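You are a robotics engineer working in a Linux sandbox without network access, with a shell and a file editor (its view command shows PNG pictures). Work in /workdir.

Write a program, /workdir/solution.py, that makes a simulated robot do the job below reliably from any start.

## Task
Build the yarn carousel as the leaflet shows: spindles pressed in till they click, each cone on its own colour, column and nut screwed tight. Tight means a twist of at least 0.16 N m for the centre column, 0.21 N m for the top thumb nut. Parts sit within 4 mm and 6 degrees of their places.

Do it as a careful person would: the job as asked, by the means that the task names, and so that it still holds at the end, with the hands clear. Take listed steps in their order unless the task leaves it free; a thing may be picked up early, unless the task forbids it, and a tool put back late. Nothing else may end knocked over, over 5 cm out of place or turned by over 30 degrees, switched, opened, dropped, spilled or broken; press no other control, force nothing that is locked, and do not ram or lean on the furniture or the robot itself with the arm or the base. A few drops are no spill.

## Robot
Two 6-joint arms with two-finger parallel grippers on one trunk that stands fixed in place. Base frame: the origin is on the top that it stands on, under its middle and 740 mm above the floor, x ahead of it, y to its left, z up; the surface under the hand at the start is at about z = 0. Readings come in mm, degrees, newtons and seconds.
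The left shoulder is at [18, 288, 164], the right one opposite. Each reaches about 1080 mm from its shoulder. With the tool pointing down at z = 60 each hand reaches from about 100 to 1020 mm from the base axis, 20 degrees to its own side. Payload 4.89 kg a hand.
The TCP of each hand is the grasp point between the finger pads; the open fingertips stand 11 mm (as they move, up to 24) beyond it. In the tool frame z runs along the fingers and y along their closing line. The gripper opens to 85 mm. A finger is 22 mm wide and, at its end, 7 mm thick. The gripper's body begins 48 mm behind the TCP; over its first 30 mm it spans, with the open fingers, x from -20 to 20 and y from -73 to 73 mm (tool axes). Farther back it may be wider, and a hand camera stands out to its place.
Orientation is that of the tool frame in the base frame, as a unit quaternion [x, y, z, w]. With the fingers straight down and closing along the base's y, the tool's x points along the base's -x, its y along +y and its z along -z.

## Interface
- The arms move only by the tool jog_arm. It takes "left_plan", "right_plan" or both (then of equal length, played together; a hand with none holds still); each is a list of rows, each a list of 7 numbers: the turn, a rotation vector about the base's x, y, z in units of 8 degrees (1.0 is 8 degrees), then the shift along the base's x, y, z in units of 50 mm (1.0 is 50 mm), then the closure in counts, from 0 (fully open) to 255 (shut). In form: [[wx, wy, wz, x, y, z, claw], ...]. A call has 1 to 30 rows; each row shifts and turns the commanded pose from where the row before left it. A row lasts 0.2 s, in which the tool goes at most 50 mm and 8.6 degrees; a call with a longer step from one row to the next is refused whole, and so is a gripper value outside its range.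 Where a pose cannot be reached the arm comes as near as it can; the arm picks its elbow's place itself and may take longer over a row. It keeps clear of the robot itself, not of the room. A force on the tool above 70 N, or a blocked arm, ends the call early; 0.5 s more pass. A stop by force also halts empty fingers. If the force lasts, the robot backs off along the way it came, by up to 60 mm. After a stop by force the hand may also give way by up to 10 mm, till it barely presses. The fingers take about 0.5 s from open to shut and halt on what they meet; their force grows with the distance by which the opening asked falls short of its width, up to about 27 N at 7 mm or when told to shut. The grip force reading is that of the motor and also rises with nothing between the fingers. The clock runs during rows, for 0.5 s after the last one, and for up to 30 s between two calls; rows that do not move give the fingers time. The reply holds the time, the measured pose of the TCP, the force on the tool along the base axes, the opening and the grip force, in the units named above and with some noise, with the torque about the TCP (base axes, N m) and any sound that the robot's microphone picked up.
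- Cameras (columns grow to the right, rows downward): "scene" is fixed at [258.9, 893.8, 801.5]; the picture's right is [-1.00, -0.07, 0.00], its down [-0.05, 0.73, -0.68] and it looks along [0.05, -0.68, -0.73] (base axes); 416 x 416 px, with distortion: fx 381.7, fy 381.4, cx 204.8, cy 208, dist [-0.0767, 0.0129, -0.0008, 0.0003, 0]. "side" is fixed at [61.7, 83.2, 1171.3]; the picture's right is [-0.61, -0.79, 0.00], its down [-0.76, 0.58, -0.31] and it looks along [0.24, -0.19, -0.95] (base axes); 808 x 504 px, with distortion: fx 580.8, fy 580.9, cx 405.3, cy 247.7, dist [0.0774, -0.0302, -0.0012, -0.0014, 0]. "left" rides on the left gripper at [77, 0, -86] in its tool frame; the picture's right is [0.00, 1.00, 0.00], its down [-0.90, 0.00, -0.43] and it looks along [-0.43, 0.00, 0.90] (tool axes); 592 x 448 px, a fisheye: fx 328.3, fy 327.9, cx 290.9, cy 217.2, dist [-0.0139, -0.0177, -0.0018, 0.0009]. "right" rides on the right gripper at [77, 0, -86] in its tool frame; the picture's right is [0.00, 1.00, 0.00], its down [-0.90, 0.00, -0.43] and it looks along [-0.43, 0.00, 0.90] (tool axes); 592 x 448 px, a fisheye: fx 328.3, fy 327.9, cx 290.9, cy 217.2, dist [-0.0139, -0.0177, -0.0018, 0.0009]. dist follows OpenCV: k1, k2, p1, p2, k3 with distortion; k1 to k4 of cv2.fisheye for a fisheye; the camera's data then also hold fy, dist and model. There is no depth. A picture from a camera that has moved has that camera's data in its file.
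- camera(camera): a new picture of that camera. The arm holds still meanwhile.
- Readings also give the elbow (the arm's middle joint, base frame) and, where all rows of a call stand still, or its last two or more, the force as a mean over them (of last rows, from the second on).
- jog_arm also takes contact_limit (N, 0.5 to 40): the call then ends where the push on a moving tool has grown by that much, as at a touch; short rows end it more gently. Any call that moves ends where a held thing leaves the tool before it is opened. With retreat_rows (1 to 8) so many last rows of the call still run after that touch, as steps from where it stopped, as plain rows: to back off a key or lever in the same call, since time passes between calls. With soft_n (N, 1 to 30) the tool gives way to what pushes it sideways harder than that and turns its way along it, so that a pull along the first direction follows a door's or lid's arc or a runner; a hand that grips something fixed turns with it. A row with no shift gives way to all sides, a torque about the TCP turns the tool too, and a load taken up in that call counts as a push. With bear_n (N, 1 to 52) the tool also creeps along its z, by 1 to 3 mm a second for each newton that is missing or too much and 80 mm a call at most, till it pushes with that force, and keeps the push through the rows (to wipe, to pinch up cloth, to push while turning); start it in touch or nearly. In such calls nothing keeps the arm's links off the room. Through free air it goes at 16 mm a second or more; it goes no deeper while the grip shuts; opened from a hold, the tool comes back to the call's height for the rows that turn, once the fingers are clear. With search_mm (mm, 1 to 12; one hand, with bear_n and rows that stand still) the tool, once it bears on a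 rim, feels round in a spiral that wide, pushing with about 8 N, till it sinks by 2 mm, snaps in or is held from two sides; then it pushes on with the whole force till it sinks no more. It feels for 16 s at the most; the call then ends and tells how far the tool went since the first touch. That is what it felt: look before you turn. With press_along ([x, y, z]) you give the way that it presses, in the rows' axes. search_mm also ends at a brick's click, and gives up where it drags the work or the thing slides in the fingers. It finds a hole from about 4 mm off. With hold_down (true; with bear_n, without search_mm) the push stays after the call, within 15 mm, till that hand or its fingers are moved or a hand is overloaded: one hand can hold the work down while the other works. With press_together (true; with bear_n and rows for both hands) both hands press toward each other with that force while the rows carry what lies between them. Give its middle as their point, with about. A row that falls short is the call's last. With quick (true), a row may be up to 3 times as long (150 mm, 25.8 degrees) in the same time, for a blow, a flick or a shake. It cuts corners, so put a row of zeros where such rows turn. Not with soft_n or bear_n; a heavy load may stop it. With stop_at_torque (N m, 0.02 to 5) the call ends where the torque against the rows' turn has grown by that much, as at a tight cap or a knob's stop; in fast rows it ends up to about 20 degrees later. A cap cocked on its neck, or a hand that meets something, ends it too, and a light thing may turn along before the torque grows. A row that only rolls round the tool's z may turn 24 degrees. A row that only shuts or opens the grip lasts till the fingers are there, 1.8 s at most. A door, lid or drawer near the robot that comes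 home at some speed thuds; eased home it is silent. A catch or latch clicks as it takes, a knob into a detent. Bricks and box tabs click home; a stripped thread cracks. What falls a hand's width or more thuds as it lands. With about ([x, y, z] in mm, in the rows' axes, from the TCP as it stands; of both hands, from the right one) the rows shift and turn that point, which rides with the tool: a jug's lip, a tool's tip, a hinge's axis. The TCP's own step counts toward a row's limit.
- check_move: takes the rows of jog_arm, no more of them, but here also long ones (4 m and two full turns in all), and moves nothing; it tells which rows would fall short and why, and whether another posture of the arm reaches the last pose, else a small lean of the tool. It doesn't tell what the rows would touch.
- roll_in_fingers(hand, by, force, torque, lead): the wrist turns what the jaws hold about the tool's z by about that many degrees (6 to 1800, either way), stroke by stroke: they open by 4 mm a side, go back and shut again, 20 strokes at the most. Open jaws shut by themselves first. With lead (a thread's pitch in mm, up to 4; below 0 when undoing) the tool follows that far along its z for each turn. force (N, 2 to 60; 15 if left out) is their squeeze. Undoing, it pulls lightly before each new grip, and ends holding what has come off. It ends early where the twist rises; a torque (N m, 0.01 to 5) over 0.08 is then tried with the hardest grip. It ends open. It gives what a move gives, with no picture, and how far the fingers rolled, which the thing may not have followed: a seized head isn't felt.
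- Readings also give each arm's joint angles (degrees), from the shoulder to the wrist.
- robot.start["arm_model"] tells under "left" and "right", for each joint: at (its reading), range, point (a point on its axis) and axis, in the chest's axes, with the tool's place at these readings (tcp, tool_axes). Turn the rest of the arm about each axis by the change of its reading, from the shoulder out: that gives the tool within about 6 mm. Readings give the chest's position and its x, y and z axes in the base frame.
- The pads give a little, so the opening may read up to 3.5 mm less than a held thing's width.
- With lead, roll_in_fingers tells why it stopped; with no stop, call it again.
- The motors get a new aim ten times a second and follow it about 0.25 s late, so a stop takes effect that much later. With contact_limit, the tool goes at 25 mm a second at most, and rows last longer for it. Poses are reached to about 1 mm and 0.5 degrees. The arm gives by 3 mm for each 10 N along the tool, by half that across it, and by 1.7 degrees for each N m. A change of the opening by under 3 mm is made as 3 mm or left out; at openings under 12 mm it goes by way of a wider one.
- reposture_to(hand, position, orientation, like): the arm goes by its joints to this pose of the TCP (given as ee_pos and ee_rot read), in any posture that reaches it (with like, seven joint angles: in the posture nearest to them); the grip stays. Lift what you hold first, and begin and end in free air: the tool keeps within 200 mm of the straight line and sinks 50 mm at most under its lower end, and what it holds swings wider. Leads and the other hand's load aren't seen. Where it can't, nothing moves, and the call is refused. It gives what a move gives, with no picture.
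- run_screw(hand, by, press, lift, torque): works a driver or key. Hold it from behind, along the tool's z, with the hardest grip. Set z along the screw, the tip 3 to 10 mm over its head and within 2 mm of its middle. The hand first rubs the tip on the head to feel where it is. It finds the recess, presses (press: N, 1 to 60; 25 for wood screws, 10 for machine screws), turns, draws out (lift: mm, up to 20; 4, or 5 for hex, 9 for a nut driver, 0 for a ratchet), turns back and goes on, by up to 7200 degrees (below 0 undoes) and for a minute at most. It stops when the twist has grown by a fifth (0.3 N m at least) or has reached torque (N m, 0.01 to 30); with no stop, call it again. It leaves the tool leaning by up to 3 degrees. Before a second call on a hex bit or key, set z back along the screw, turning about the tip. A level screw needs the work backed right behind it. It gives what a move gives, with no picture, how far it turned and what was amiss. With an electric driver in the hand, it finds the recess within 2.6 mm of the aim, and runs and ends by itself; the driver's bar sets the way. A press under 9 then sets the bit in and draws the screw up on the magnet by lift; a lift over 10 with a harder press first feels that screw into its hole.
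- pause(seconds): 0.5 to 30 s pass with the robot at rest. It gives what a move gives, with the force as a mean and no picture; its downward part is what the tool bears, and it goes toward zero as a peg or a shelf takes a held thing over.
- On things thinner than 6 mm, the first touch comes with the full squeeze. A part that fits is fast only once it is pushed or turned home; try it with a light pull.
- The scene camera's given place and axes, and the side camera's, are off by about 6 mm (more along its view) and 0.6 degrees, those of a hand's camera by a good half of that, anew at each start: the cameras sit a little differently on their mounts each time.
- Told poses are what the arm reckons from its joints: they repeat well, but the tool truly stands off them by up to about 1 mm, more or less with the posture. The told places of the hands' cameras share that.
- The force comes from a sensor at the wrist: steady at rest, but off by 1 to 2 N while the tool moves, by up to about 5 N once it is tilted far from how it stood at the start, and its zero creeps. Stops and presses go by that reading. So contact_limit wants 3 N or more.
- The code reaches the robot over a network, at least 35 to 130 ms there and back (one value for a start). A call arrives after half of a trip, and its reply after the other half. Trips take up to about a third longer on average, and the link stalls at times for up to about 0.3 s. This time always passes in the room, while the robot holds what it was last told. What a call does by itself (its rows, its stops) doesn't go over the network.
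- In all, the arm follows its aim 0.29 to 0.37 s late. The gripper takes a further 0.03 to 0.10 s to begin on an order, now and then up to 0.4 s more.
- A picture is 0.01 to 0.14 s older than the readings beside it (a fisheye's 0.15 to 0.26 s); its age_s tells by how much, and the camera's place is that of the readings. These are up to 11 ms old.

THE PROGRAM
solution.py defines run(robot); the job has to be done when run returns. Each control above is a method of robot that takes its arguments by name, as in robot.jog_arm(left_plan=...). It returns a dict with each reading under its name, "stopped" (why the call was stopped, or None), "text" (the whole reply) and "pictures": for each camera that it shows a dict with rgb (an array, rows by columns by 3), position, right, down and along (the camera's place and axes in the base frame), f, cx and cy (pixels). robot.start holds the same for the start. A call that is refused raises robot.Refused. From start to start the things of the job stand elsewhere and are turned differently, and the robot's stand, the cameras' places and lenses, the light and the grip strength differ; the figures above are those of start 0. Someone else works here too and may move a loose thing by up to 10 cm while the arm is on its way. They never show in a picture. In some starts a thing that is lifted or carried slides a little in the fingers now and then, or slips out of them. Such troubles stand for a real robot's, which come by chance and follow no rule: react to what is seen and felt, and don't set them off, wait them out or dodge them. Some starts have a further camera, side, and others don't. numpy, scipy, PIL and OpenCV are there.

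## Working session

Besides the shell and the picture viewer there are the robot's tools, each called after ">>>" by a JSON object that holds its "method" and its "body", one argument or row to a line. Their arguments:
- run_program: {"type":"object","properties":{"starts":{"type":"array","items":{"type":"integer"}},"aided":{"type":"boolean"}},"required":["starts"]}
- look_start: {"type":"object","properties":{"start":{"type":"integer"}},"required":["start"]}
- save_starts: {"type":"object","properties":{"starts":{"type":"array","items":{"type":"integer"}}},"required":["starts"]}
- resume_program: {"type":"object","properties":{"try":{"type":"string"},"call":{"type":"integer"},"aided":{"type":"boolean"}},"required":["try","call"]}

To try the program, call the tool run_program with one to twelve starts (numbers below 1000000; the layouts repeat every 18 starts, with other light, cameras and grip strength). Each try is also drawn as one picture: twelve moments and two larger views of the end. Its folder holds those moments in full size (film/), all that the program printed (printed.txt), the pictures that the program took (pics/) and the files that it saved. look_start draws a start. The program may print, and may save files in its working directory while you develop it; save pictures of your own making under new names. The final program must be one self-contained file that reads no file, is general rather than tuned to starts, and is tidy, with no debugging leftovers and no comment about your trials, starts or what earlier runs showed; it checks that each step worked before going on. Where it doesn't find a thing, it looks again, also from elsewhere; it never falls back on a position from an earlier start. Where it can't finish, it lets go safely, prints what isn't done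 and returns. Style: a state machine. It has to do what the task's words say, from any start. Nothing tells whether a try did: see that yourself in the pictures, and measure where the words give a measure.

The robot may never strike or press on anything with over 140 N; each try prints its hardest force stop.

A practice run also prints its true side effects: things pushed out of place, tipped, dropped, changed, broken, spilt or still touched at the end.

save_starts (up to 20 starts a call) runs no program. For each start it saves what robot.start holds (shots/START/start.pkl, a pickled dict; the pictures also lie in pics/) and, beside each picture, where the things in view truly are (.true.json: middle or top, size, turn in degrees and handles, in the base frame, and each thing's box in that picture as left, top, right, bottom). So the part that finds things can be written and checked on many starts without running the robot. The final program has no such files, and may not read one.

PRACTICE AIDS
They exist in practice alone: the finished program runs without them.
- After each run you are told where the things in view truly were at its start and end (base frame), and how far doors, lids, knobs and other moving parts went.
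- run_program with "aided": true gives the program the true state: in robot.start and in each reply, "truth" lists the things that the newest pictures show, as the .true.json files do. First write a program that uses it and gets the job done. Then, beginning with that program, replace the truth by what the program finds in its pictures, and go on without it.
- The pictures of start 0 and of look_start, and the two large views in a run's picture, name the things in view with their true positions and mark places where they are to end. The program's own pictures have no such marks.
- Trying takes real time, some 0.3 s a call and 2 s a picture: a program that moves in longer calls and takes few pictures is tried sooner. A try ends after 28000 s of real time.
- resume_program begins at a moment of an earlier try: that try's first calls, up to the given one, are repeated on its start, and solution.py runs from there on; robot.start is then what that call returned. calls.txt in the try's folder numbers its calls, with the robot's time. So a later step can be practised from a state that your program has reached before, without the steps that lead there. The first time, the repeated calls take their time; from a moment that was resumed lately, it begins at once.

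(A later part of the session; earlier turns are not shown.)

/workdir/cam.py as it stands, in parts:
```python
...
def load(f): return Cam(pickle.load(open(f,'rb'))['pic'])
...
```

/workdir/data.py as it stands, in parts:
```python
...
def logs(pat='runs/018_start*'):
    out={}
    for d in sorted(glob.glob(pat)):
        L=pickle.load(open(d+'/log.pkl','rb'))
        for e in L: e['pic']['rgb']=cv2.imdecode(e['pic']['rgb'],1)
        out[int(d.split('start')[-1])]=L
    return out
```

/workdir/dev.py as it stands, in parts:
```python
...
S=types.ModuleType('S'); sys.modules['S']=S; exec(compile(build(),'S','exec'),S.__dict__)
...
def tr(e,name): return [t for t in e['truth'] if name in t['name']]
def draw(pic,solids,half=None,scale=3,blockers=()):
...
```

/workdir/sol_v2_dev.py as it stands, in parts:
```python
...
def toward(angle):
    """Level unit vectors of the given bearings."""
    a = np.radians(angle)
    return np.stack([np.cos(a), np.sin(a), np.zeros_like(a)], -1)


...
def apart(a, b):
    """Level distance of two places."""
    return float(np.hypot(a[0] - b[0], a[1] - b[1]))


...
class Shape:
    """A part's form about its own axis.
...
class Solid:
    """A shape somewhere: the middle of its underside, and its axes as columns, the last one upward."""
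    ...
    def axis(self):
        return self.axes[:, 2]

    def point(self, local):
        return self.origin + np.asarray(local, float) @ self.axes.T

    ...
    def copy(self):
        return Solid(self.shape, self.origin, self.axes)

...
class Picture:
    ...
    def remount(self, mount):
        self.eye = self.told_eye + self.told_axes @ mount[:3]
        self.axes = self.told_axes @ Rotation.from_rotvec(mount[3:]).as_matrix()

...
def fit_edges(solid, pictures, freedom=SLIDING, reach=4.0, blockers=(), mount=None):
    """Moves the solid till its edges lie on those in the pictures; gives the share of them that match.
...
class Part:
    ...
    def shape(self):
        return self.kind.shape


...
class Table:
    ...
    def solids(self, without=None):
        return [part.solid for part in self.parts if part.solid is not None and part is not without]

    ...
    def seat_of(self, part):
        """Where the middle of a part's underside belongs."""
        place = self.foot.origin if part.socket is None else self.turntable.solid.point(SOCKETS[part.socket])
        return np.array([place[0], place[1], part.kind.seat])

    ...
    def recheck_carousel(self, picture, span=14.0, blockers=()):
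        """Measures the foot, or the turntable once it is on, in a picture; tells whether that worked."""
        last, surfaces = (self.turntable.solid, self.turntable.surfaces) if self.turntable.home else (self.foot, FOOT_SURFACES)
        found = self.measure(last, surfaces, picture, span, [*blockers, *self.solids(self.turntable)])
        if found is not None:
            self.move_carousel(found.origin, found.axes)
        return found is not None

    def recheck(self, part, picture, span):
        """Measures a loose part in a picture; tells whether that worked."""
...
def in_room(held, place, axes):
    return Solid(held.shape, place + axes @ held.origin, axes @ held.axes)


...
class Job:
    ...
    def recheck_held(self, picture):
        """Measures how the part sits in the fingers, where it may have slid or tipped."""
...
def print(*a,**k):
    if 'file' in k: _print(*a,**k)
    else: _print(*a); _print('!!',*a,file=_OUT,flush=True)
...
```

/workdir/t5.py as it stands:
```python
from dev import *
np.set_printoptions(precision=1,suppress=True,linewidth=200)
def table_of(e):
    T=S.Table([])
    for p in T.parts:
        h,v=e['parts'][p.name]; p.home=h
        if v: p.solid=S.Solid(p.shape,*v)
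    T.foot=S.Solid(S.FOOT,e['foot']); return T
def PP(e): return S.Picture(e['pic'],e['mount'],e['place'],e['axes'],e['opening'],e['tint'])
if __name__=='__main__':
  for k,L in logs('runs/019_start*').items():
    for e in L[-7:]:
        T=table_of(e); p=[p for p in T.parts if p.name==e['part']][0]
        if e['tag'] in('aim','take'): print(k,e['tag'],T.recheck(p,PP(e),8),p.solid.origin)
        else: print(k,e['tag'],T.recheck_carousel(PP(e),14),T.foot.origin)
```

```bash
cd /workdir && ls -la runs/021_start37/log.pkl; python3 - <<'E'
import pickle
L=pickle.load(open('/workdir/runs/021_start37/log.pkl','rb')); print(len(L))
pickle.dump(L[:110],open('/workdir/runs/021_start37/log.pkl','wb'))
E
rm -rf runs/021_start37/pics; cat > t6.py <<'E'
from t5 import *
ims=[]
for k,name in ((27,'spindle on green'),(37,'spindle on yellow')):
    L=logs('runs/021_start%d'%k)[k]
    I=[i for i,x in enumerate(L) if x['tag']=='align' and x['part']==name]
    for i in I[:1]+I[2:3]:
        e=L[i]; pic=PP(e); T=table_of(e); p=[p for p in T.parts if p.name==name][0]
        s=S.in_room(S.Solid(p.shape,*e['held']),e['place'],e['axes'])
        t=min(tr(e,'spindle'),key=lambda t:np.linalg.norm(t['centre']-s.point([0,0,43.5])))
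        print(k,i,s.point([0,0,43.5]),t)
        J=S.Job.__new__(S.Job); J.part=p; J.held=S.Solid(p.shape,*e['held']); J.recheck_held(pic); s2=S.in_room(J.held,e['place'],e['axes']); print('   ',s2.point([0,0,43.5]),s2.axis*57)
        ims+=[draw(pic,[s],half=100,scale=2),draw(pic,[s2],half=100,scale=2)]
        e=L[i+1]; ims.append(cv2.resize(e['pic']['rgb'][:,:,::-1],(530,400)))
cv2.imwrite('v/a.png',np.vstack([np.hstack(ims[i:i+3]) for i in range(0,len(ims),3)]))
E
python3 t6.py
```

```text
-rw-r--r-- 1 agent agent 1089104124 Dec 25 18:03 runs/021_start37/log.pkl
2700
27 44 [300.7  35.1 105.2] {'name': 'cone spindle', 'centre': [301.0, 35.0, 105.0], 'size': [12.0, 12.0, 87.0], 'yaw': -21.0, 'tilt': 0, 'foot_top_z': [62.0, 149.0]}
    [300.7  35.7 101.6] [-0.2 -0.7 57. ]
37 45 [326.4 139.7 104.7] {'name': 'cone spindle', 'centre': [327.0, 140.0, 105.0], 'size': [12.0, 12.0, 87.0], 'yaw': -21.0, 'tilt': 0, 'foot_top_z': [61.0, 148.0]}
    [328.7 140.5  97.8] [-1.5 -2.3 56.9]
37 58 [327.7 138.  104.5] {'name': 'cone spindle', 'centre': [346.0, 146.0, 111.0], 'size': [12.0, 12.0, 87.0], 'yaw': 96.0, 'tilt': 30, 'foot_top_z': [69.0, 152.0]}
    [327.7 138.  104.5] [-0.1  0.4 57. ]
```

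View /workdir/v/a.png

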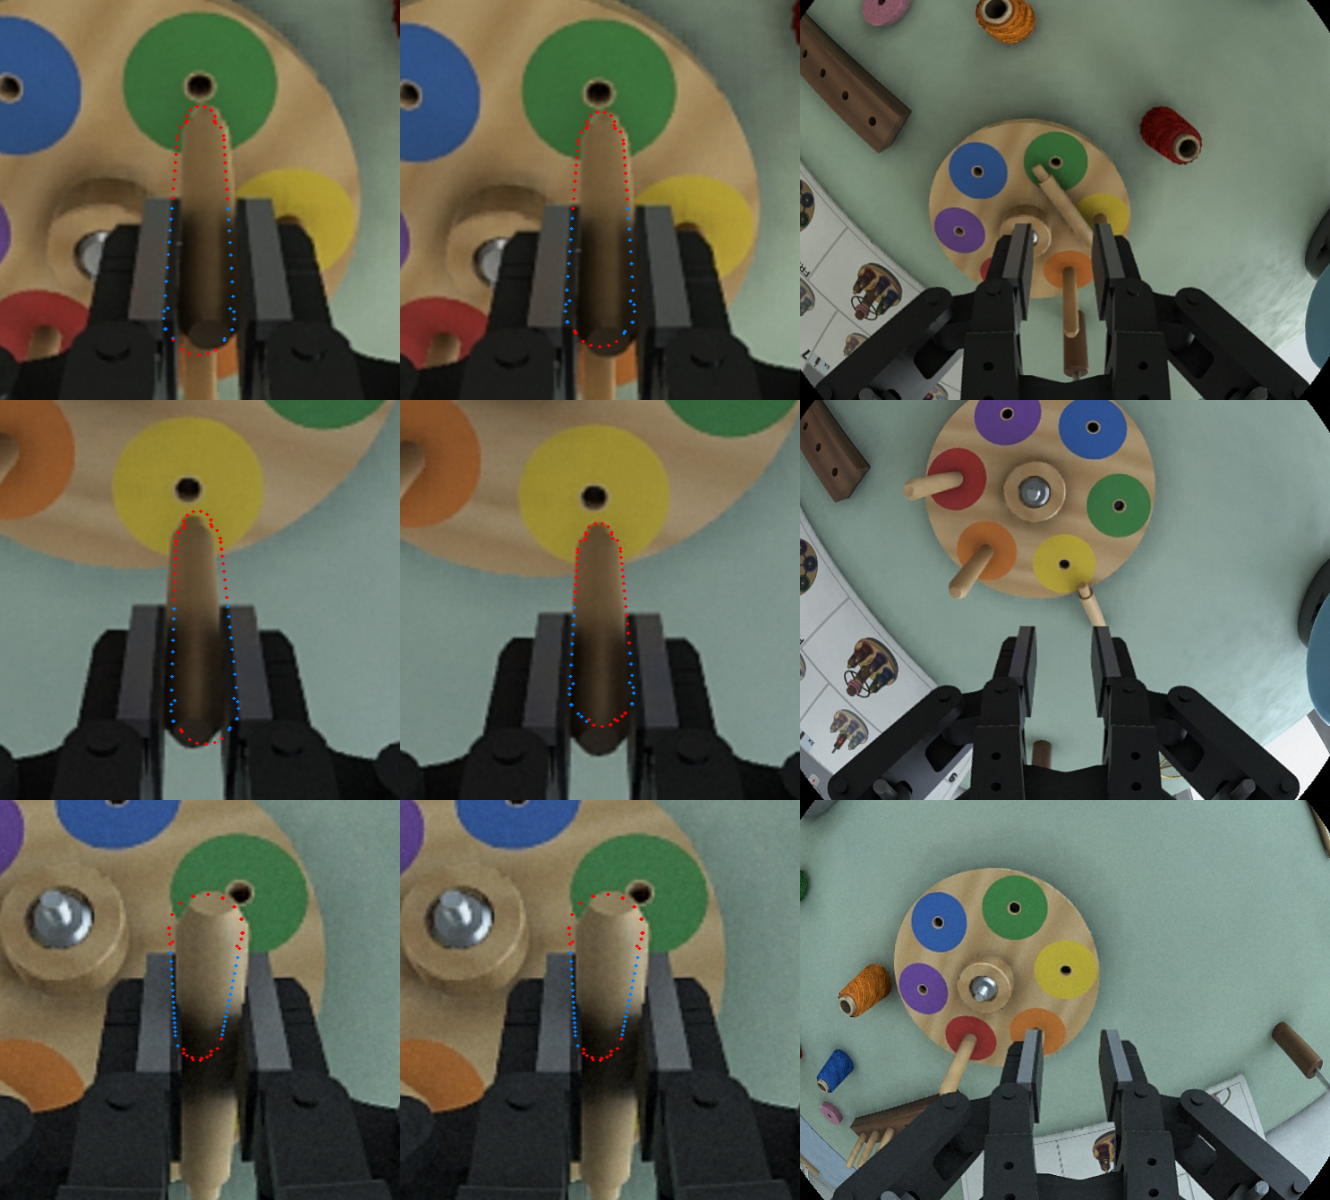

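```bash
cd /workdir && cat > t9.py <<'E'
from t5 import *
import sys
NAME={'ring':'thrust ring','turntable':'turntable','spindle':'spindle','cone':'yarn cone','column':'column','guide':'guide','pad':'pad','nut':'nut'}
def kind(n): return [k for k in ('spindle','ring','turntable','cone','column','guide','pad','nut') if k in n][0]
def held_cases(pats=('runs/020_start*','runs/021_start*')):
    for pat in pats:
      for d in sorted(glob.glob(pat)):
        k=int(d.split('start')[-1]); L=logs(d)[k]
        for i,e in enumerate(L):
            if e['tag'] in('align','set_down') and e['held'] is not None:
                T=table_of(e); p=[p for p in T.parts if p.name==e['part']][0]
                s=S.in_room(S.Solid(p.shape,*e['held']),e['place'],e['axes']); c=s.point([0,0,p.shape.height/2])
                ts=tr(e,NAME[kind(p.name)]) if e['truth'] else []
                t=min(ts,key=lambda t:np.linalg.norm(t['centre']-c)) if ts else None
                if t and np.linalg.norm(t['centre']-c)>35: t=None
                yield k,i,e,p,s,t
if __name__=='__main__':
  R={}
  for k,i,e,p,s,t in held_cases():
    if k==37 and i>60: continue
    J=S.Job.__new__(S.Job); J.part=p; J.held=S.Solid(p.shape,*e['held']); J.recheck_held(PP(e)); s2=S.in_room(J.held,e['place'],e['axes'])
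    c,c2=[q.point([0,0,p.shape.height/2]) for q in (s,s2)]
    tl=lambda q:np.degrees(np.arccos(min(q.axis[2],1)))
    d=(s2.origin-s.origin)@e['axes']
    if t is None:
        if np.linalg.norm(d)>2.5: print(k,i,p.name,'no truth; refit moved',d)
        continue
    a=(t['centre']-c)@e['axes']; b=(t['centre']-c2)@e['axes']
    R.setdefault(kind(p.name),[]).append(np.r_[a,b,d])
    if np.linalg.norm(a)>2.8 or np.linalg.norm(b)>2.8 or abs(t['tilt']-tl(s))>2 or abs(t['tilt']-tl(s2))>3: print(k,i,e['tag'],p.name,'truth-prior',a,'truth-refit',b,'tilt',t['tilt'],round(tl(s),1),round(tl(s2),1))
  for n,v in R.items(): v=np.array(v); print(n,len(v),np.median(v,0),v.std(0))
E
python3 t9.py
```

```text
25 43 align spindle on yellow truth-prior [-0.7 -0.7  0.5] truth-refit [ 1.3  0.6 -6.5] tilt 0 0.3 3.5
27 44 align spindle on green truth-prior [-0.1 -0.3  0.2] truth-refit [ 0.4 -0.6 -3.4] tilt 0 0.4 0.7
28 27 set_down turntable truth-prior [-2.5 -0.1  4.3] truth-refit [-0.5 -0.   0.2] tilt 1 0.2 0.3
28 62 align red cone truth-prior [-1.3  0.   2.9] truth-refit [-1.5 -0.2 -0.3] tilt 0 0.2 0.2
28 74 align green cone truth-prior [-2.3 -0.6  5.1] truth-refit [-1.9 -0.4  0.2] tilt 0 0.2 0.2
28 75 align green cone truth-prior [-1.9 -0.2  6.8] truth-refit [-1.6  0.5  0.3] tilt 0 0.2 0.3
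29 100 set_down felt pad truth-prior [0.7 0.4 0.7] truth-refit [ 1.8  0.2 -2.4] tilt 0 0.3 0.7
31 45 spindle on blue no truth; refit moved [-1.7 -0.4 -2.5]
32 97 align felt pad truth-prior [ 1.1 -0.3 -0.4] truth-refit [ 1.4 -0.4 -2.6] tilt 0 0.2 0.7
36 57 align red cone truth-prior [-2.3  0.7 -0.4] truth-refit [-2.4  1.4 -0.7] tilt 1 0.6 0.6
37 33 align turntable truth-prior [-0.6 -0.  -0.7] truth-refit [-0.5  0.5 -0.8] tilt 5 0.1 5.0
37 45 align spindle on yellow truth-prior [-0.6 -0.3 -0.3] truth-refit [ 1.5  1.1 -7.2] tilt 0 0.3 2.8
37 57 align spindle on yellow truth-prior [ -7.6   0.  -19.9] truth-refit [ -7.5   0.2 -19.9] tilt 30 0.0 0.2
37 58 align spindle on yellow truth-prior [ -6.4  -0.2 -20. ] truth-refit [ -6.4  -0.2 -20. ] tilt 30 0.4 0.4
38 52 spindle on blue no truth; refit moved [-1.8  0.6 -2.2]
ring 23 [ 0.3  0.  -0.3  0.3  0.2 -0.7  0.  -0.   0.2] [0.7 0.4 0.3 0.7 0.6 0.4 0.3 0.4 0.4]
turntable 23 [-0.3 -0.1 -0.6 -0.5  0.2 -0.1  0.2 -0.1 -0.6] [0.8 0.4 1.  0.7 0.7 0.3 0.7 0.4 1. ]
spindle 59 [-0.3 -0.  -0.   0.   0.   0.2 -0.6 -0.  -0.1] [1.5 0.3 3.6 1.5 0.7 3.9 0.9 0.6 1.6]
cone 90 [-0.3  0.   0.  -0.2  0.3 -0.2 -0.1 -0.2  0.2] [1.1 0.4 1.  1.  0.9 0.5 0.5 0.7 1.1]
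column 13 [-0.2  0.2 -0.4 -0.3  0.4 -0.3  0.1 -0.1  0.1] [0.7 0.4 0.3 0.6 0.5 0.5 0.4 0.5 0.3]
guide 13 [-0.1  0.1 -0.5  0.1  0.3 -0.9 -0.  -0.3  0.3] [1.1 0.3 0.2 1.  0.5 0.4 0.3 0.4 0.4]
pad 16 [ 0.5  0.  -0.2  0.8  0.2 -1.  -0.3 -0.   0.9] [1.  0.3 0.5 0.8 0.3 0.8 0.4 0.2 1. ]
```

```bash
cd /workdir && cat > t10.py <<'E'
from t9 import *
def errs(L,mounts=None):
    R={}
    for i,e in enumerate(L[:130]):
        if e['tag'] not in('take','align') or abs(e['axes'][2,2])<.99: continue
        T=table_of(e); p=[p for p in T.parts if p.name==e['part']][0]; pic=PP(e)
        if mounts: pic.remount(mounts[e['side']])
        if e['tag']=='take':
            if p.solid is None or not T.recheck(p,pic,8): continue
            ts=tr(e,NAME[kind(p.name)]); o=p.solid.origin; key='take'+kind(p.name)[:2] if kind(p.name) in('spindle','cone') else None
        else:
            if not T.turntable.home or kind(p.name) not in('spindle','cone'): continue
            h=S.in_room(S.Solid(p.shape,*e['held']),e['place'],e['axes'])
            if not T.recheck_carousel(pic,10,[h]): continue
            ts=tr(e,'turntable'); o=T.seat_of(p)*[1,1,0]; key='al'+kind(p.name)[:2]
            # true socket = where the spindle ends
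            end=[t for t in tr(L[-1],'spindle')]
            ts=[dict(centre=np.array(t['centre'])+62*S.toward(np.array(t['yaw']+60.*p.socket))) for t in ts]
        if not ts or not key: continue
        t=min(ts,key=lambda t:S.apart(t['centre'],o))
        if S.apart(t['centre'],o)<5: R.setdefault((e['side'],key),[]).append((((o-t['centre'])*[1,1,0])@e['axes'])[:2])
    return R
if __name__=='__main__':
  for d in sorted(glob.glob('runs/021_start*')):
    k=int(d.split('start')[-1]); L=logs(d)[k]; R=errs(L)
    print(k,' '.join(f"{s[0]}.{n}{len(v)}{np.mean(v,0)}" for (s,n),v in sorted(R.items()) if len(v)>1))
E
python3 t10.py
```

```text
27 r.alsp3[0.8 1.6] r.takesp3[0.2 1.8]
28 l.alsp2[0.9 0.1] l.takesp2[ 0.6 -0.3] r.alco6[ 0.9 -0.2] r.alsp4[ 1.9 -0.2] r.takeco5[ 2.  -0.1] r.takesp2[1.6 0.6]
29 r.alco6[-0.8 -0.5] r.alsp6[-0.8 -0.5] r.takeco6[-0.3 -0.4] r.takesp5[ 0.1 -0.1]
30 l.alsp2[ 0.8 -0.4] l.takesp2[ 0.3 -1. ] r.alco6[-0.3 -0.7] r.alsp4[-0.2 -0.7] r.takeco6[ 0.  -0.4] r.takesp2[ 0.1 -0.8]
31 r.alco6[-1.5  0. ] r.alsp6[-1.7  0. ] r.takeco6[-0.6 -0.2] r.takesp4[-0.5 -0.7]
32 r.alco6[0.8 1.5] r.alsp6[0.3 1.3] r.takeco6[0.8 0.8] r.takesp4[0.8 0.1]
33 r.alco5[-0.5  0.1] r.alsp6[-0.9  0.4] r.takeco5[0.5 1. ] r.takesp4[-0.3 -0.1]
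34 r.alco6[0.3 0.3] r.alsp6[0.5 0.9] r.takeco6[ 1.2 -0.8] r.takesp4[ 1.1 -0.7]
35 r.alco6[-0.4 -1.2] r.alsp6[-0.8 -1.1] r.takeco7[ 0.2 -1. ] r.takesp4[ 0.  -1.7]
36 l.alsp2[ 0.2 -0.7] l.takesp2[ 0.1 -0.3] r.alco5[1.  0.7] r.alsp4[1.1 0.6] r.takeco5[ 2.3 -0.2] r.takesp2[ 0.9 -0.6]
37 l.alsp2[0.2 0.7] l.takesp2[ 1.  -0.2]
38 r.alco6[-0.2  0.7] r.alsp6[-0.6  0.9] r.takeco6[0.9 1.5] r.takesp4[0.9 0.4]
```

```bash
cd /workdir && cat > t11.py <<'E'
from t9 import *
DISC=S.Shape(((0,24,.1,24),),((0,0,.1,4.2),))
R={};Q=[]
for k,i,e,p,s,t in held_cases():
    if k==37 and i>56: continue
    pic=PP(e); ax=e['axes']; kd=kind(p.name)
    if kd=='spindle' and e['tag']=='align':
        T=table_of(e)
        if T.recheck_carousel(pic,10,[s]):
            o=T.seat_of(p)*[1,1,0]+36.2*S.UP; d=S.Solid(DISC,o.copy()); sh=S.fit_edges(d,[pic],reach=3.,blockers=[s]+[q for q in T.solids(T.turntable) if q.shape is S.SPINDLE])
            R.setdefault((k,e['side']),[]).append(((d.origin-o)@ax)[:2])
    res=[]
    for slide in np.arange(0,15,1.5):
        g=S.Solid(s.shape,s.origin-slide*S.UP,s.axes)
        fr=np.array([np.r_[.25*ax[:,0],0,0,0],np.r_[.4*ax[:,1],0,0,0],np.r_[.15*S.UP,0,0,0],np.r_[0,0,0,.1*g.axis]]).T
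        res.append((S.fit_edges(g,[pic],fr,reach=3.),(g.origin-s.origin)@ax))
    sh=np.array([r[0] for r in res]); b=sh.argmax()
    tz=None if t is None else round(((t['centre']-s.point([0,0,p.shape.height/2]))@ax)[2],1)
    Q.append((kd,sh[0],*res[0][1]))
    if (tz is not None and abs(tz)>2) or (sh[b]-sh[0]>.04 and b>1) or sh[0]<.55: print(k,i,p.name,'true',tz,(sh*100).astype(int),res[b][1])
print(' '.join(f'{k}{s[0]}{np.mean(v,0)}' for (k,s),v in R.items()))
for kd in NAME:
    v=np.array([q[1:] for q in Q if q[0]==kd]); print(kd,len(v),np.round(np.median(v,0)*[100,1,1,1],1),np.round(v.std(0)*[100,1,1,1],1))
E
python3 t11.py
```

```text
25 43 spindle on yellow true 0.5 [10  7  7 15 10 22 17 16 13  6] [ 0.  -0.   7.5]
25 90 purple cone true 0.4 [34 67 36 25 17 18 21 19 26 28] [-0.1 -1.2  1.5]
25 94 centre column true -0.4 [50 46 46 42 37 36 43 37 37 42] [-0.1 -0.1 -0. ]
26 41 spindle on yellow true 0.2 [41 14 13 18 23 14  7 11 13 13] [-0.  -0.7 -0. ]
26 60 red cone true 0.2 [30 91 41 36 23 22 22 30 22 26] [ 0.1 -1.1  1.5]
27 40 spindle on yellow true -0.1 [36 34 33 33 36 32 20 20 24 21] [-0.   0.3  6. ]
27 44 spindle on green true 0.2 [48 54 47 51 32 43 41 33 38 26] [-0.   0.2  1.5]
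28 27 turntable true 4.3 [21 29 63 76 43 26 18 14 12 12] [-1.9 -0.1  4.3]
28 62 red cone true 2.9 [32 32 91 89 56 38 27 23 22 26] [0.2 0.3 3.1]
28 74 green cone true 5.1 [27 37 47 88 60 37 32 28 27 23] [-0.  -0.2  4.5]
28 75 green cone true 6.8 [28 32 28 37 91 87 42 32 27 29] [ 0.2 -0.6  6.1]
28 113 felt pad true -0.2 [43 59 33 14  7  3  6  3  7  8] [-0.5 -0.2  1.4]
28 116 felt pad true 0.3 [26 59 56 32 12  9 10 12 10 11] [0.2 0.2 1.5]
28 127 thumb nut true None [52 55 26 14 11 12 10  9  3 10] [ 0.  -0.1  1.5]
29 100 felt pad true 0.7 [26 42 50 43 30  7  7  7  4  7] [-0.9  0.2  2.9]
29 103 felt pad true -0.5 [50 50 30 26 15 17 14  7 12  9] [ 0. -0.  0.]
30 91 felt pad true -0.2 [52 66 32 19 18 14 15  7 15 13] [-0.1 -0.3  1.5]
31 41 spindle on green true -0.3 [53 52 40 39 39 34 30 37 36 34] [-0.  0. -0.]
31 45 spindle on blue true None [52 47 41 38 36 37 41 44 39 39] [ 0.  -0.2  0. ]
31 65 green cone true -0.2 [33 32 27 22 21 26 29 25 27 31] [-0.   0.3 -0. ]
31 73 purple cone true 0.0 [30 73 34 30 21 17 17 17 13 25] [ 0.1 -1.4  1.5]
31 82 yarn guide true -0.3 [50 89 67 20 11 10  6  6  6  7] [ 0.  -0.5  1.5]
31 90 felt pad true -0.3 [48 42 17 17 14  9  6  7 11  8] [-0.1 -0.1 -0. ]
31 93 felt pad true -0.6 [25 14  6  7  9  7 10 15 12 10] [-0.1 -0.1 -0. ]
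32 40 spindle on yellow true -0.2 [27 28 31 23 25 28 20 23 19 17] [0.  0.1 3. ]
32 44 spindle on green true -0.3 [37 41 33 30 38 35 33 27 21 23] [0.  0.1 1.5]
32 56 red cone true -0.4 [32 26 22 19 23 20 25 24 27 18] [-0.1  0.1 -0. ]
32 94 felt pad true 0.3 [34 46 41 29 20 10  7 16 10  8] [-0.4 -0.1  1.5]
32 97 felt pad true -0.4 [36 62 40 17 14 15  6  7 18 15] [0.  0.1 1.5]
33 76 blue cone true -0.9 [45 38 29 21 27 17 26 26 27 20] [-0.1  0.5 -0. ]
33 80 purple cone true -0.5 [39 25 25 19 18 14 21 18 16 15] [-0.1 -0.2 -0. ]
33 84 centre column true -0.4 [51 32 36 42 42 37 35 41 41 36] [-0.1  0.  -0. ]
33 93 felt pad true 0.1 [51 33 24 14 12  7  9  4 10  4] [-0.  -0.2  0. ]
33 101 thumb nut true None [33 26  6  9  6 15 19 12 12  9] [-0.  -0.1 -0. ]
34 56 red cone true -0.1 [38 39 34 24 25 29 28 30 26 25] [0.  0.2 1.5]
34 64 yellow cone true 2.6 [38 44 88 83 58 47 37 30 33 33] [0.4 0.5 3.1]
34 92 felt pad true -0.4 [52 32 23 14 15 17 15 10 14 13] [-0.1  0.1 -0. ]
34 96 thumb nut true None [60 80 92 85 62 41 35 33 30 30] [-1.4  0.1  2.6]
35 69 green cone true 0.2 [40 85 60 56 29 19 16 20 23 23] [ 0.1 -0.7  1.5]
35 81 centre column true -0.0 [53 37 32 36 30 26 33 30 36 35] [-0.  -0.5  0. ]
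35 94 felt pad true 0.2 [46 60 37 17 20 12 15 15 10 12] [-0.1 -0.   1.5]
36 95 green cone true 0.3 [30 32 17 11 26 28 23 25 16 26] [0.  0.2 1.5]
36 115 felt pad true 0.5 [48 48 31 19 20 10 15 12 16 10] [0.1 0.2 0. ]
36 119 thumb nut true None [16 79 43 33  8  6 13 15 13  8] [ 0.1 -0.   1.5]
37 33 turntable true -0.7 [35 22 19 15 12 16 10  7  7  7] [ 0.1 -0.3 -0. ]
37 45 spindle on yellow true -0.3 [13 13 13 10 14 11 13 11  4  4] [-0.1 -0.   6. ]
38 44 spindle on yellow true -0.7 [33 31 26 35 27 29 30 29 33 28] [-0.1  0.3  4.5]
38 48 spindle on green true -0.4 [29 26 30 30 25 29 26 21 28 26] [0.  0.3 3. ]
38 52 spindle on blue true None [52 36 35 42 30 31 31 31 31 28] [ 0.   0.3 -0. ]
38 56 spindle on purple true None [48 36 34 41 37 32 31 34 37 28] [ 0.   0.5 -0. ]
38 87 centre column true -0.3 [53 32 36 30 30 32 25 26 34 23] [ 0.1 -0.7  0. ]
38 96 felt pad true 0.6 [50 23 19 16 17 12 16 12 12 10] [-0.1  0.3 -0. ]
38 100 thumb nut true None [18 38 60 43 32 23 16 12 13 19] [-0.8  0.4  2.9]
38 103 thumb nut true None [20  6  6  6  6  4 15 11 10 16] [-0.1 -0.  -0. ]
24l[ 0.3 -0.1] 25l[0.3 0.1] 25r[ 0.2 -0.1] 26l[-0.1 -0. ] 26r[ 0.3 -0.1] 27l[ 0.2 -0.3] 27r[ 0.3 -0.1] 28l[-0. -0.] 28r[0.2 0.1] 29r[ 0.2 -0.1] 30l[ 0.1 -0.1] 30r[ 0.1 -0.1] 31r[ 0.1 -0.2] 32r[ 0.2 -0.1] 33r[ 0.2 -0. ] 34r[ 0.2 -0.2] 35r[ 0.2 -0.1] 36l[ 0.2 -0. ] 36r[ 0.4 -0.1] 37l[ 0.4 -0.2] 37r[ 0.7 -0.3] 38r[ 0.2 -0.1]
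ring 23 [87.   0.1 -0.1  0. ] [7.4 0.3 0.4 0.1]
turntable 23 [78.9  0.1 -0.1 -0.1] [15.8  0.4  0.4  0.1]
spindle 81 [80.5 -0.   0.  -0. ] [19.7  0.   0.6  0. ]
cone 90 [86.5  0.  -0.1  0. ] [20.2  0.3  0.7  0.1]
column 13 [63.9  0.1 -0.1  0. ] [10.8  0.1  0.5  0. ]
guide 13 [89.5  0.1 -0.2  0. ] [11.4  0.2  0.4  0.1]
pad 16 [48.4  0.  -0.   0. ] [12.   0.1  0.1  0. ]
nut 18 [72.4 -0.  -0.1 -0. ] [25.3  0.1  0.3  0. ]
```

```bash
cd /workdir && ls && wc -l src/*.py && cat mk.sh && cat src/p0.py src/p1.py
```

```text
cam.py
data.py
dev.py
ed.py
mk.sh
mont.py
mounts.pkl
pics
runs
samples.pkl
shots
sol_v1_dev.py
sol_v2_dev.py
solution.py
src
src_v1
st.py
start0
t1.py
t10.py
t11.py
t2.py
t3.py
t4.py
t5.py
t6.py
t7.py
t8.py
t9.py
tv.sh
v
xlib.py
   73 src/p0.py
  284 src/p1.py
  350 src/p2.py
  145 src/p3.py
  226 src/p4.py
  566 src/p5.py
   45 src/t_collect.py
   52 src/tail_dev.py
 1741 total
#!/bin/sh
cd /workdir; cat src/p[0-9].py $([ "$1" = final ] || echo src/tail_dev.py) $2 > solution.py; python3 -c "import ast;ast.parse(open('solution.py').read())"; python3 -m pyflakes solution.py 2>/dev/null | head; date
"""Builds the yarn carousel with two arms, guided by the cameras on their hands.

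Lengths are in mm and angles in degrees, in the base frame. A pose of a hand is the vector
(x, y, z, yaw, pitch): at pitch 0 the fingers point down, and a negative pitch leans the hand
so that its camera comes to lie on top.
"""
import itertools
import re
from dataclasses import dataclass, field

import cv2
import numpy as np
from scipy import ndimage
from scipy.spatial.transform import Rotation

UP = np.array([0.0, 0.0, 1.0])


class Setback(Exception):
    """A step did not work out; the state machine looks again and retries."""


def wrap(angle):
    return (angle + 180.0) % 360.0 - 180.0


def unit(v):
    return v / np.maximum(np.linalg.norm(v, axis=-1, keepdims=True), 1e-9)


def toward(angle):
    """Level unit vectors of the given bearings."""
    a = np.radians(angle)
    return np.stack([np.cos(a), np.sin(a), np.zeros_like(a)], -1)


def bearing(v):
    return np.degrees(np.arctan2(v[..., 1], v[..., 0]))


def apart(a, b):
    """Level distance of two places."""
    return float(np.hypot(a[0] - b[0], a[1] - b[1]))


def pose_at(place, yaw, pitch=0.0):
    return np.array([place[0], place[1], place[2], yaw, pitch], float)


def shifted(pose, by):
    return pose + np.array([by[0], by[1], by[2], 0.0, 0.0])


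def axes_of(poses):
    """The tool's axes at the given poses, as the columns of rotation matrices."""
    ahead, pitch = toward(poses[..., 3]), np.radians(poses[..., 4:5])
    x = -np.cos(pitch) * ahead - np.sin(pitch) * UP
    z = np.sin(pitch) * ahead - np.cos(pitch) * UP
    return np.stack([x, toward(poses[..., 3] + 90.0), z], -1)


def backed_off(pose, distance):
    return shifted(pose, -distance * axes_of(pose)[:, 2])


def grid_points(xs, ys, step, z=0.0):
    x, y = np.meshgrid(np.arange(xs[0], xs[1] + 1e-6, step), np.arange(ys[0], ys[1] + 1e-6, step))
    return np.c_[x.ravel(), y.ravel(), np.full(x.size, z)]


def between(a, b, count):
    return a + np.linspace(0.0, 1.0, count)[:, None] * (b - a)


# ---------------------------------------------------------------------------------------------
# Room to move: the hand and the arm as balls, the things about them as posts and a wedge
# ---------------------------------------------------------------------------------------------

FULL_OPENING = 85.0
UPPER_ARM, FOREARM, WRIST_LINK, WRIST_TO_TCP = 425.0, 392.0, 100.0, 242.0
SHOULDER_SIDE, FOREARM_SIDE, WRIST_SIDE = 138.0, 7.0, 134.0
TRUNK_POSTS = [(0, 0, 54, 55), (65, 0, 34, 104), (20, 0, 34, 104), (-40, 0, 60, 700)]
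LEAFLET_HALF_WIDTH, LEAFLET_LENGTH, LEAFLET_SLOPE = 214.0, 306.0, 60.0


def fingertip(opening):
    """How far the fingertips stand beyond the TCP."""
    return float(np.interp(opening, [0, 35, 55, 70, 85], [24.0, 23.2, 19.9, 16.2, 11.2]))


def hand_balls(opening):
    """The hand as balls (x, y, z, radius) in the tool frame."""
    tip, half = fingertip(opening), opening / 2
    balls = [(0, 0, -110, 40), (0, 0, -150, 42), (0, 0, -195, 45), (0, 0, -68, 21),
             (85, 0, -100, 22), (55, 0, -115, 16), (-40, 0, -100, 22)]
    for side in (-1, 1):
        for x in (-7, 0, 7):
            balls += [(x, side * (half + out), tip - back, radius)
                      for back, out, radius in ((4, 3.5, 4.2), (12, 4.5, 5.2), (21, 5.5, 6), (31, 7, 8))]
        balls += [(0, side * (half + 13), tip - 47, 15), (0, side * (32 + 0.6 * half), -50, 19),
                  (0, side * (44 + 0.3 * half), -72, 20), (0, side * 22, -68, 21)]
    return np.array(balls, float)


def string_of_balls(a, b, radius, count):
    centres = a[..., None, :] + np.linspace(0, 1, count)[:, None] * (b - a)[..., None, :]
    return np.concatenate([centres, np.full(centres.shape[:-1] + (1,), float(radius))], -1)


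def placed_balls(balls, poses):
    centres = poses[:, None, :3] + np.einsum('nij,mj->nmi', axes_of(poses), balls[:, :3])
    return np.concatenate([centres, np.broadcast_to(balls[:, 3:], centres.shape[:2] + (1,))], -1)


def gap_to_posts(balls, posts):
    """Per pose, the least gap between balls and upright posts (x, y, radius, top)."""
    if not len(posts):
        return np.full(len(balls), np.inf)
    side = np.hypot(balls[..., None, 0] - posts[:, 0], balls[..., None, 1] - posts[:, 1]) - posts[:, 2]
    above = balls[..., None, 2] - posts[:, 3]
    gap = np.where((side > 0) & (above > 0), np.hypot(side, above), np.maximum(side, above))
    return (gap - balls[..., 3:]).min((1, 2))


def gap_between(balls, others):
    centres = np.linalg.norm(balls[:, :, None, :3] - others[:, None, :, :3], axis=-1)
    return (centres - balls[:, :, None, 3] - others[:, None, :, 3]).min((1, 2))


@dataclass
class Easel:
    """The leaflet on its stand: the middle of its lower edge and the bearing that it leans to."""
    front: np.ndarray
    yaw: float

    def gap(self, balls):
        """Per pose, the least gap to the easel and to the wall behind it."""
        slope = np.radians(LEAFLET_SLOPE)
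        offset = balls[..., :3] - self.front
        deep, side = offset @ toward(self.yaw), np.abs(offset @ toward(self.yaw + 90.0)) - LEAFLET_HALF_WIDTH
        face = np.maximum(np.maximum(offset[..., 2] * np.cos(slope) - deep * np.sin(slope), -deep),
                          offset[..., 2] - LEAFLET_LENGTH * np.sin(slope))
        gap = np.where((side > 0) & (face > 0), np.hypot(side, face), np.maximum(side, face))
        return (np.minimum(gap, 235.0 - deep) - balls[..., 3]).min(1)


@dataclass
class Obstacles:
    """What an arm keeps clear of; strays are the loose parts, as wide as they may have been shifted."""
    posts: np.ndarray
    strays: np.ndarray
    easel: Easel
    other_arm: np.ndarray


# ---------------------------------------------------------------------------------------------
# An arm: its posture, its routes and its moves
# ---------------------------------------------------------------------------------------------

class Arm:
    def __init__(self, robot, side):
        self.robot, self.side = robot, side
        self.outward = 1.0 if side == 'left' else -1.0
        self.base = np.add(robot.start['chest position'], robot.start['arm_model'][side]['point'][0])
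        self.reply = robot.start
        self.asked_opening = self.opening
        self.mount, self.tint = np.zeros(6), None
        self.sounds = ''
        self.adopt_pose()

    @property
    def place(self):
        return np.array(self.reply[self.side + '_ee_pos'], float)

    @property
    def axes(self):
        return Rotation.from_quat(self.reply[self.side + '_ee_rot']).as_matrix()

    @property
    def opening(self):
        return float(self.reply[self.side + '_opening'])

    @property
    def clicked(self):
        """Whether the last thing heard of a push fit is its click."""
        return self.sounds.rfind('snap') > self.sounds.rfind('pop')

    @property
    def pose(self):
        """The commanded pose."""
        axes = self.aim_axes
        yaw = bearing(axes[:, 1]) - 90.0
        return pose_at(self.aim, yaw, np.degrees(np.arctan2(axes[:, 2] @ toward(yaw), -axes[2, 2])))

    def adopt_pose(self):
        self.aim, self.aim_axes = self.place, self.axes

    def posture(self, poses):
        """Heading, wrist roll, reachability and the links as balls, for each pose."""
        axes = axes_of(poses)
        wrist = poses[:, :3] - WRIST_TO_TCP * axes[:, :, 2]
        reach = np.hypot(*(wrist - self.base)[:, :2].T)
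        heading = bearing(wrist - self.base) + self.outward * np.degrees(
            np.arcsin(np.minimum(WRIST_SIDE / reach, 1.0)))
        ahead, inward = toward(heading), toward(heading - self.outward * 90.0)
        link = unit(np.cross(axes[:, :, 2], toward(heading + 90.0)))
        roll = np.degrees(np.arctan2(-(link * axes[:, :, 1]).sum(1), -(link * axes[:, :, 0]).sum(1)))
        knuckle = wrist - WRIST_LINK * link
        out, up = ((knuckle - self.base) * ahead).sum(1), knuckle[:, 2] - self.base[2]
        span = np.hypot(out, up)
        rise = np.arctan2(up, out) + np.arccos(np.clip(
            (span ** 2 + UPPER_ARM ** 2 - FOREARM ** 2) / (2 * span * UPPER_ARM), -1, 1))
        elbow = self.base + UPPER_ARM * (np.cos(rise)[:, None] * ahead + np.sin(rise)[:, None] * UP)
        hinge = knuckle - (WRIST_SIDE - FOREARM_SIDE) * inward
        shoulder = self.base + SHOULDER_SIDE * inward
        reachable = (reach > WRIST_SIDE + 30) & (span > 130) & (span < 800) & (np.abs(roll) < 168)
        near = np.concatenate([string_of_balls(shoulder - 60 * inward, shoulder + 15 * inward, 64, 3),
                               string_of_balls(shoulder, elbow + SHOULDER_SIDE * inward, 56, 7)], 1)
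        far = np.concatenate([string_of_balls(elbow + FOREARM_SIDE * inward, hinge, 50, 7),
                              string_of_balls(hinge, knuckle, 48, 3), string_of_balls(knuckle, wrist, 50, 3)], 1)
        return heading, roll, reachable, near, far

    def heading_to(self, place):
        """The yaw at which the wrist is not rolled, over a place."""
        return self.posture(pose_at(place, 0.0)[None])[0][0]

    def station(self, radius, angle, height, pitch=0.0):
        """A pose given from the arm's base; the angle counts away from the other arm."""
        place = self.base * [1, 1, 0] + radius * toward(self.outward * angle) + height * UP
        return pose_at(place, self.outward * angle, pitch)

    def balls(self, pose):
        """The whole arm at a pose, as an obstacle to the other one."""
        near, far = self.posture(pose[None])[3:]
        return np.concatenate([near, far, placed_balls(hand_balls(FULL_OPENING)[::3], pose[None])], 1)

    def gaps(self, poses, balls, obstacles):
        """Per pose, the least gap that the hand, its load and the arm keep to everything else."""
        _, _, reachable, near, far = self.posture(poses)
        hand = placed_balls(balls, poses)
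        moving = np.concatenate([hand, far], 1)
        gaps = [gap_to_posts(moving, obstacles.posts), gap_between(hand, near),
                gap_between(np.concatenate([moving, near], 1), obstacles.other_arm) - 10.0,
                (moving[..., 2] - moving[..., 3])[:, moving[0, :, 3] > 12].min(1)]
        if obstacles.easel is not None:
            gaps.append(obstacles.easel.gap(moving) - 5.0)
        return np.where(reachable, np.min(gaps, 0), -100.0)

    def swing(self, a, b, bulge=0.0, count=12):
        """A path from pose a to pose b that goes round the arm's base and spares the wrist's stops."""
        ends = np.array([a, b])
        wrist = ends[:, :3] - WRIST_TO_TCP * axes_of(ends)[:, :, 2] - self.base
        heading = self.posture(ends)[0]
        polar = np.c_[np.hypot(wrist[:, 0], wrist[:, 1]), bearing(wrist), ends[:, 2],
                      heading + wrap(ends[:, 3] - heading), ends[:, 4]]
        path = between(*polar, count)
        radius = path[:, 0] + bulge * np.sin(np.linspace(0, np.pi, count))
        path[:, :2] = (self.base + radius[:, None] * toward(path[:, 1]) + WRIST_TO_TCP * axes_of(path)[:, :, 2])[:, :2]
        return path

    def routes(self, a, b, balls, obstacles):
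        """Clear ways from pose a to pose b, the lowest first; each is a list of legs."""
        def raised(pose, height):
            lean = np.radians(np.clip(pose[4], -30.0, 30.0))
            return shifted(pose, max(height - pose[2], 0.0) * (UP - np.tan(lean) * toward(pose[3])))

        at_ends = self.gaps(np.array([a, b]), balls, obstacles)
        lowest = min(a[2], b[2])
        for height in lowest + np.array([0, 25, 50, 80, 110, 150, 200, 260, 330]):
            for bulge in (0.0, -70.0, 70.0):
                top_a, top_b = raised(a, height), raised(b, height)
                legs = [between(a, top_a, 5), self.swing(top_a, top_b, bulge), between(top_b, b, 5)]
                dense = self.swing(top_a, top_b, bulge, 34)
                way = np.r_[0, np.cumsum(np.linalg.norm(np.diff(dense[:, :3], axis=0), axis=1))]
                wanted = np.minimum(np.minimum(at_ends[0] - 4 + 0.2 * way, at_ends[1] - 4 + 0.2 * way[::-1]), 22.0)
                if (gap_to_posts(placed_balls(balls, dense), obstacles.strays).min() >= 8.0
                        and (self.gaps(dense, balls, obstacles) >= wanted).all()
                        and self.gaps(legs[0], balls, obstacles).min() >= min(at_ends[0] - 2, 6.0)
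                        and self.gaps(legs[2], balls, obstacles).min() >= min(at_ends[1] - 2, 6.0)):
                    yield legs
                    break

    def rows_through(self, poses, opening):
        places = np.vstack([self.aim, poses[:, :3]])
        turns = Rotation.from_matrix(np.concatenate([self.aim_axes[None], axes_of(poses)]))
        claw = float(np.clip(round(255 * (1 - opening / FULL_OPENING)), 0, 255))
        return np.c_[(turns[1:] * turns[:-1].inv()).as_rotvec(degrees=True) / 8.0,
                     np.diff(places, axis=0) / 50.0, np.full(len(poses), claw)].tolist()

    def short_rows(self, poses):
        """Asks the robot which of these poses, counted from 1, the arm would not get to."""
        try:
            reply = self.robot.check_move(**{self.side + '_plan': self.rows_through(poses, self.asked_opening)})
        except self.robot.Refused:
            return [1]
        verdict = str(reply.get(self.side + ' hand would fall short', ''))
        return [int(row) for row in re.findall(r'\d+', verdict)[:1]]

    def follow(self, legs, step=42.0, rest=0, **options):
        """Moves along legs of poses, easing in and out of each; tells whether nothing stopped it."""
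        poses = []
        for leg in legs:
            change = np.abs(np.diff(leg, axis=0))
            effort = np.maximum(np.linalg.norm(change[:, :3], axis=1) / step, np.hypot(*change[:, 3:].T) / 7.5)
            done = np.r_[0, np.cumsum(effort)]
            if done[-1] > 1e-3:
                count = int(np.ceil(done[-1])) + (2 if done[-1] > 1 else 0)
                pace = np.minimum(np.minimum(np.arange(1, count + 1), np.arange(count, 0, -1)) / 3.0, 1.0)
                marks = np.cumsum(pace) / pace.sum() * done[-1]
                poses += list(np.stack([np.interp(marks, done, column) for column in leg.T], 1))
        poses += [legs[-1][-1]] * max(rest, not poses)
        for chunk in np.array_split(np.array(poses), -(-len(poses) // 30)):
            self.reply = self.robot.jog_arm(
                **{self.side + '_plan': self.rows_through(chunk, self.asked_opening)}, **options)
            self.sounds += str(self.reply.get('heard', ''))
            self.aim, self.aim_axes = chunk[-1, :3].copy(), axes_of(chunk[-1])
            if self.reply['stopped'] or 'out of reach' in self.reply['text']:
                self.adopt_pose()
                return False
        if 'bear_n' in options or np.linalg.norm(self.aim - self.place) > 2.5:
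            self.adopt_pose()
        return True

    def line(self, goal, **options):
        start = self.pose
        start[3] = goal[3] + wrap(start[3] - goal[3])
        return self.follow([np.array([start, goal])], **options)

    def set_opening(self, opening, rest=3):
        self.asked_opening = opening
        return self.line(self.pose, rest=rest)

    def settle(self, goal):
        """Comes down to the goal, and takes out what friction leaves of the way."""
        self.line(shifted(goal, 2 * UP), step=20.0, rest=1)
        for _ in range(2):
            miss = (goal[:3] - self.place) * [1, 1, 0]
            self.line(shifted(self.pose, miss * (np.linalg.norm(miss) > 0.3) - UP), rest=1)

    def lower(self, distance, step, push):
        """Goes straight down till the push grows by so many newtons; tells whether it did."""
        return distance > 0.2 and not self.line(shifted(self.pose, -distance * UP), step=step, contact_limit=push)

    def route_to(self, goal, balls, obstacles, beyond=()):
        """The lowest clear route that the robot agrees to, along with the poses beyond it; or None."""
        for legs in itertools.islice(self.routes(self.pose, goal, balls, obstacles), 4):
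            short = self.short_rows(np.vstack([legs[0][-1], legs[1][1:], goal, *beyond]))
            if not short:
                return legs
            if min(short) > len(legs[1]):
                break
        return None

    def look(self):
        data = self.robot.camera(camera=self.side)['pictures'][self.side]
        return Picture(data, self.mount, self.place, self.axes, self.opening, self.tint)
```

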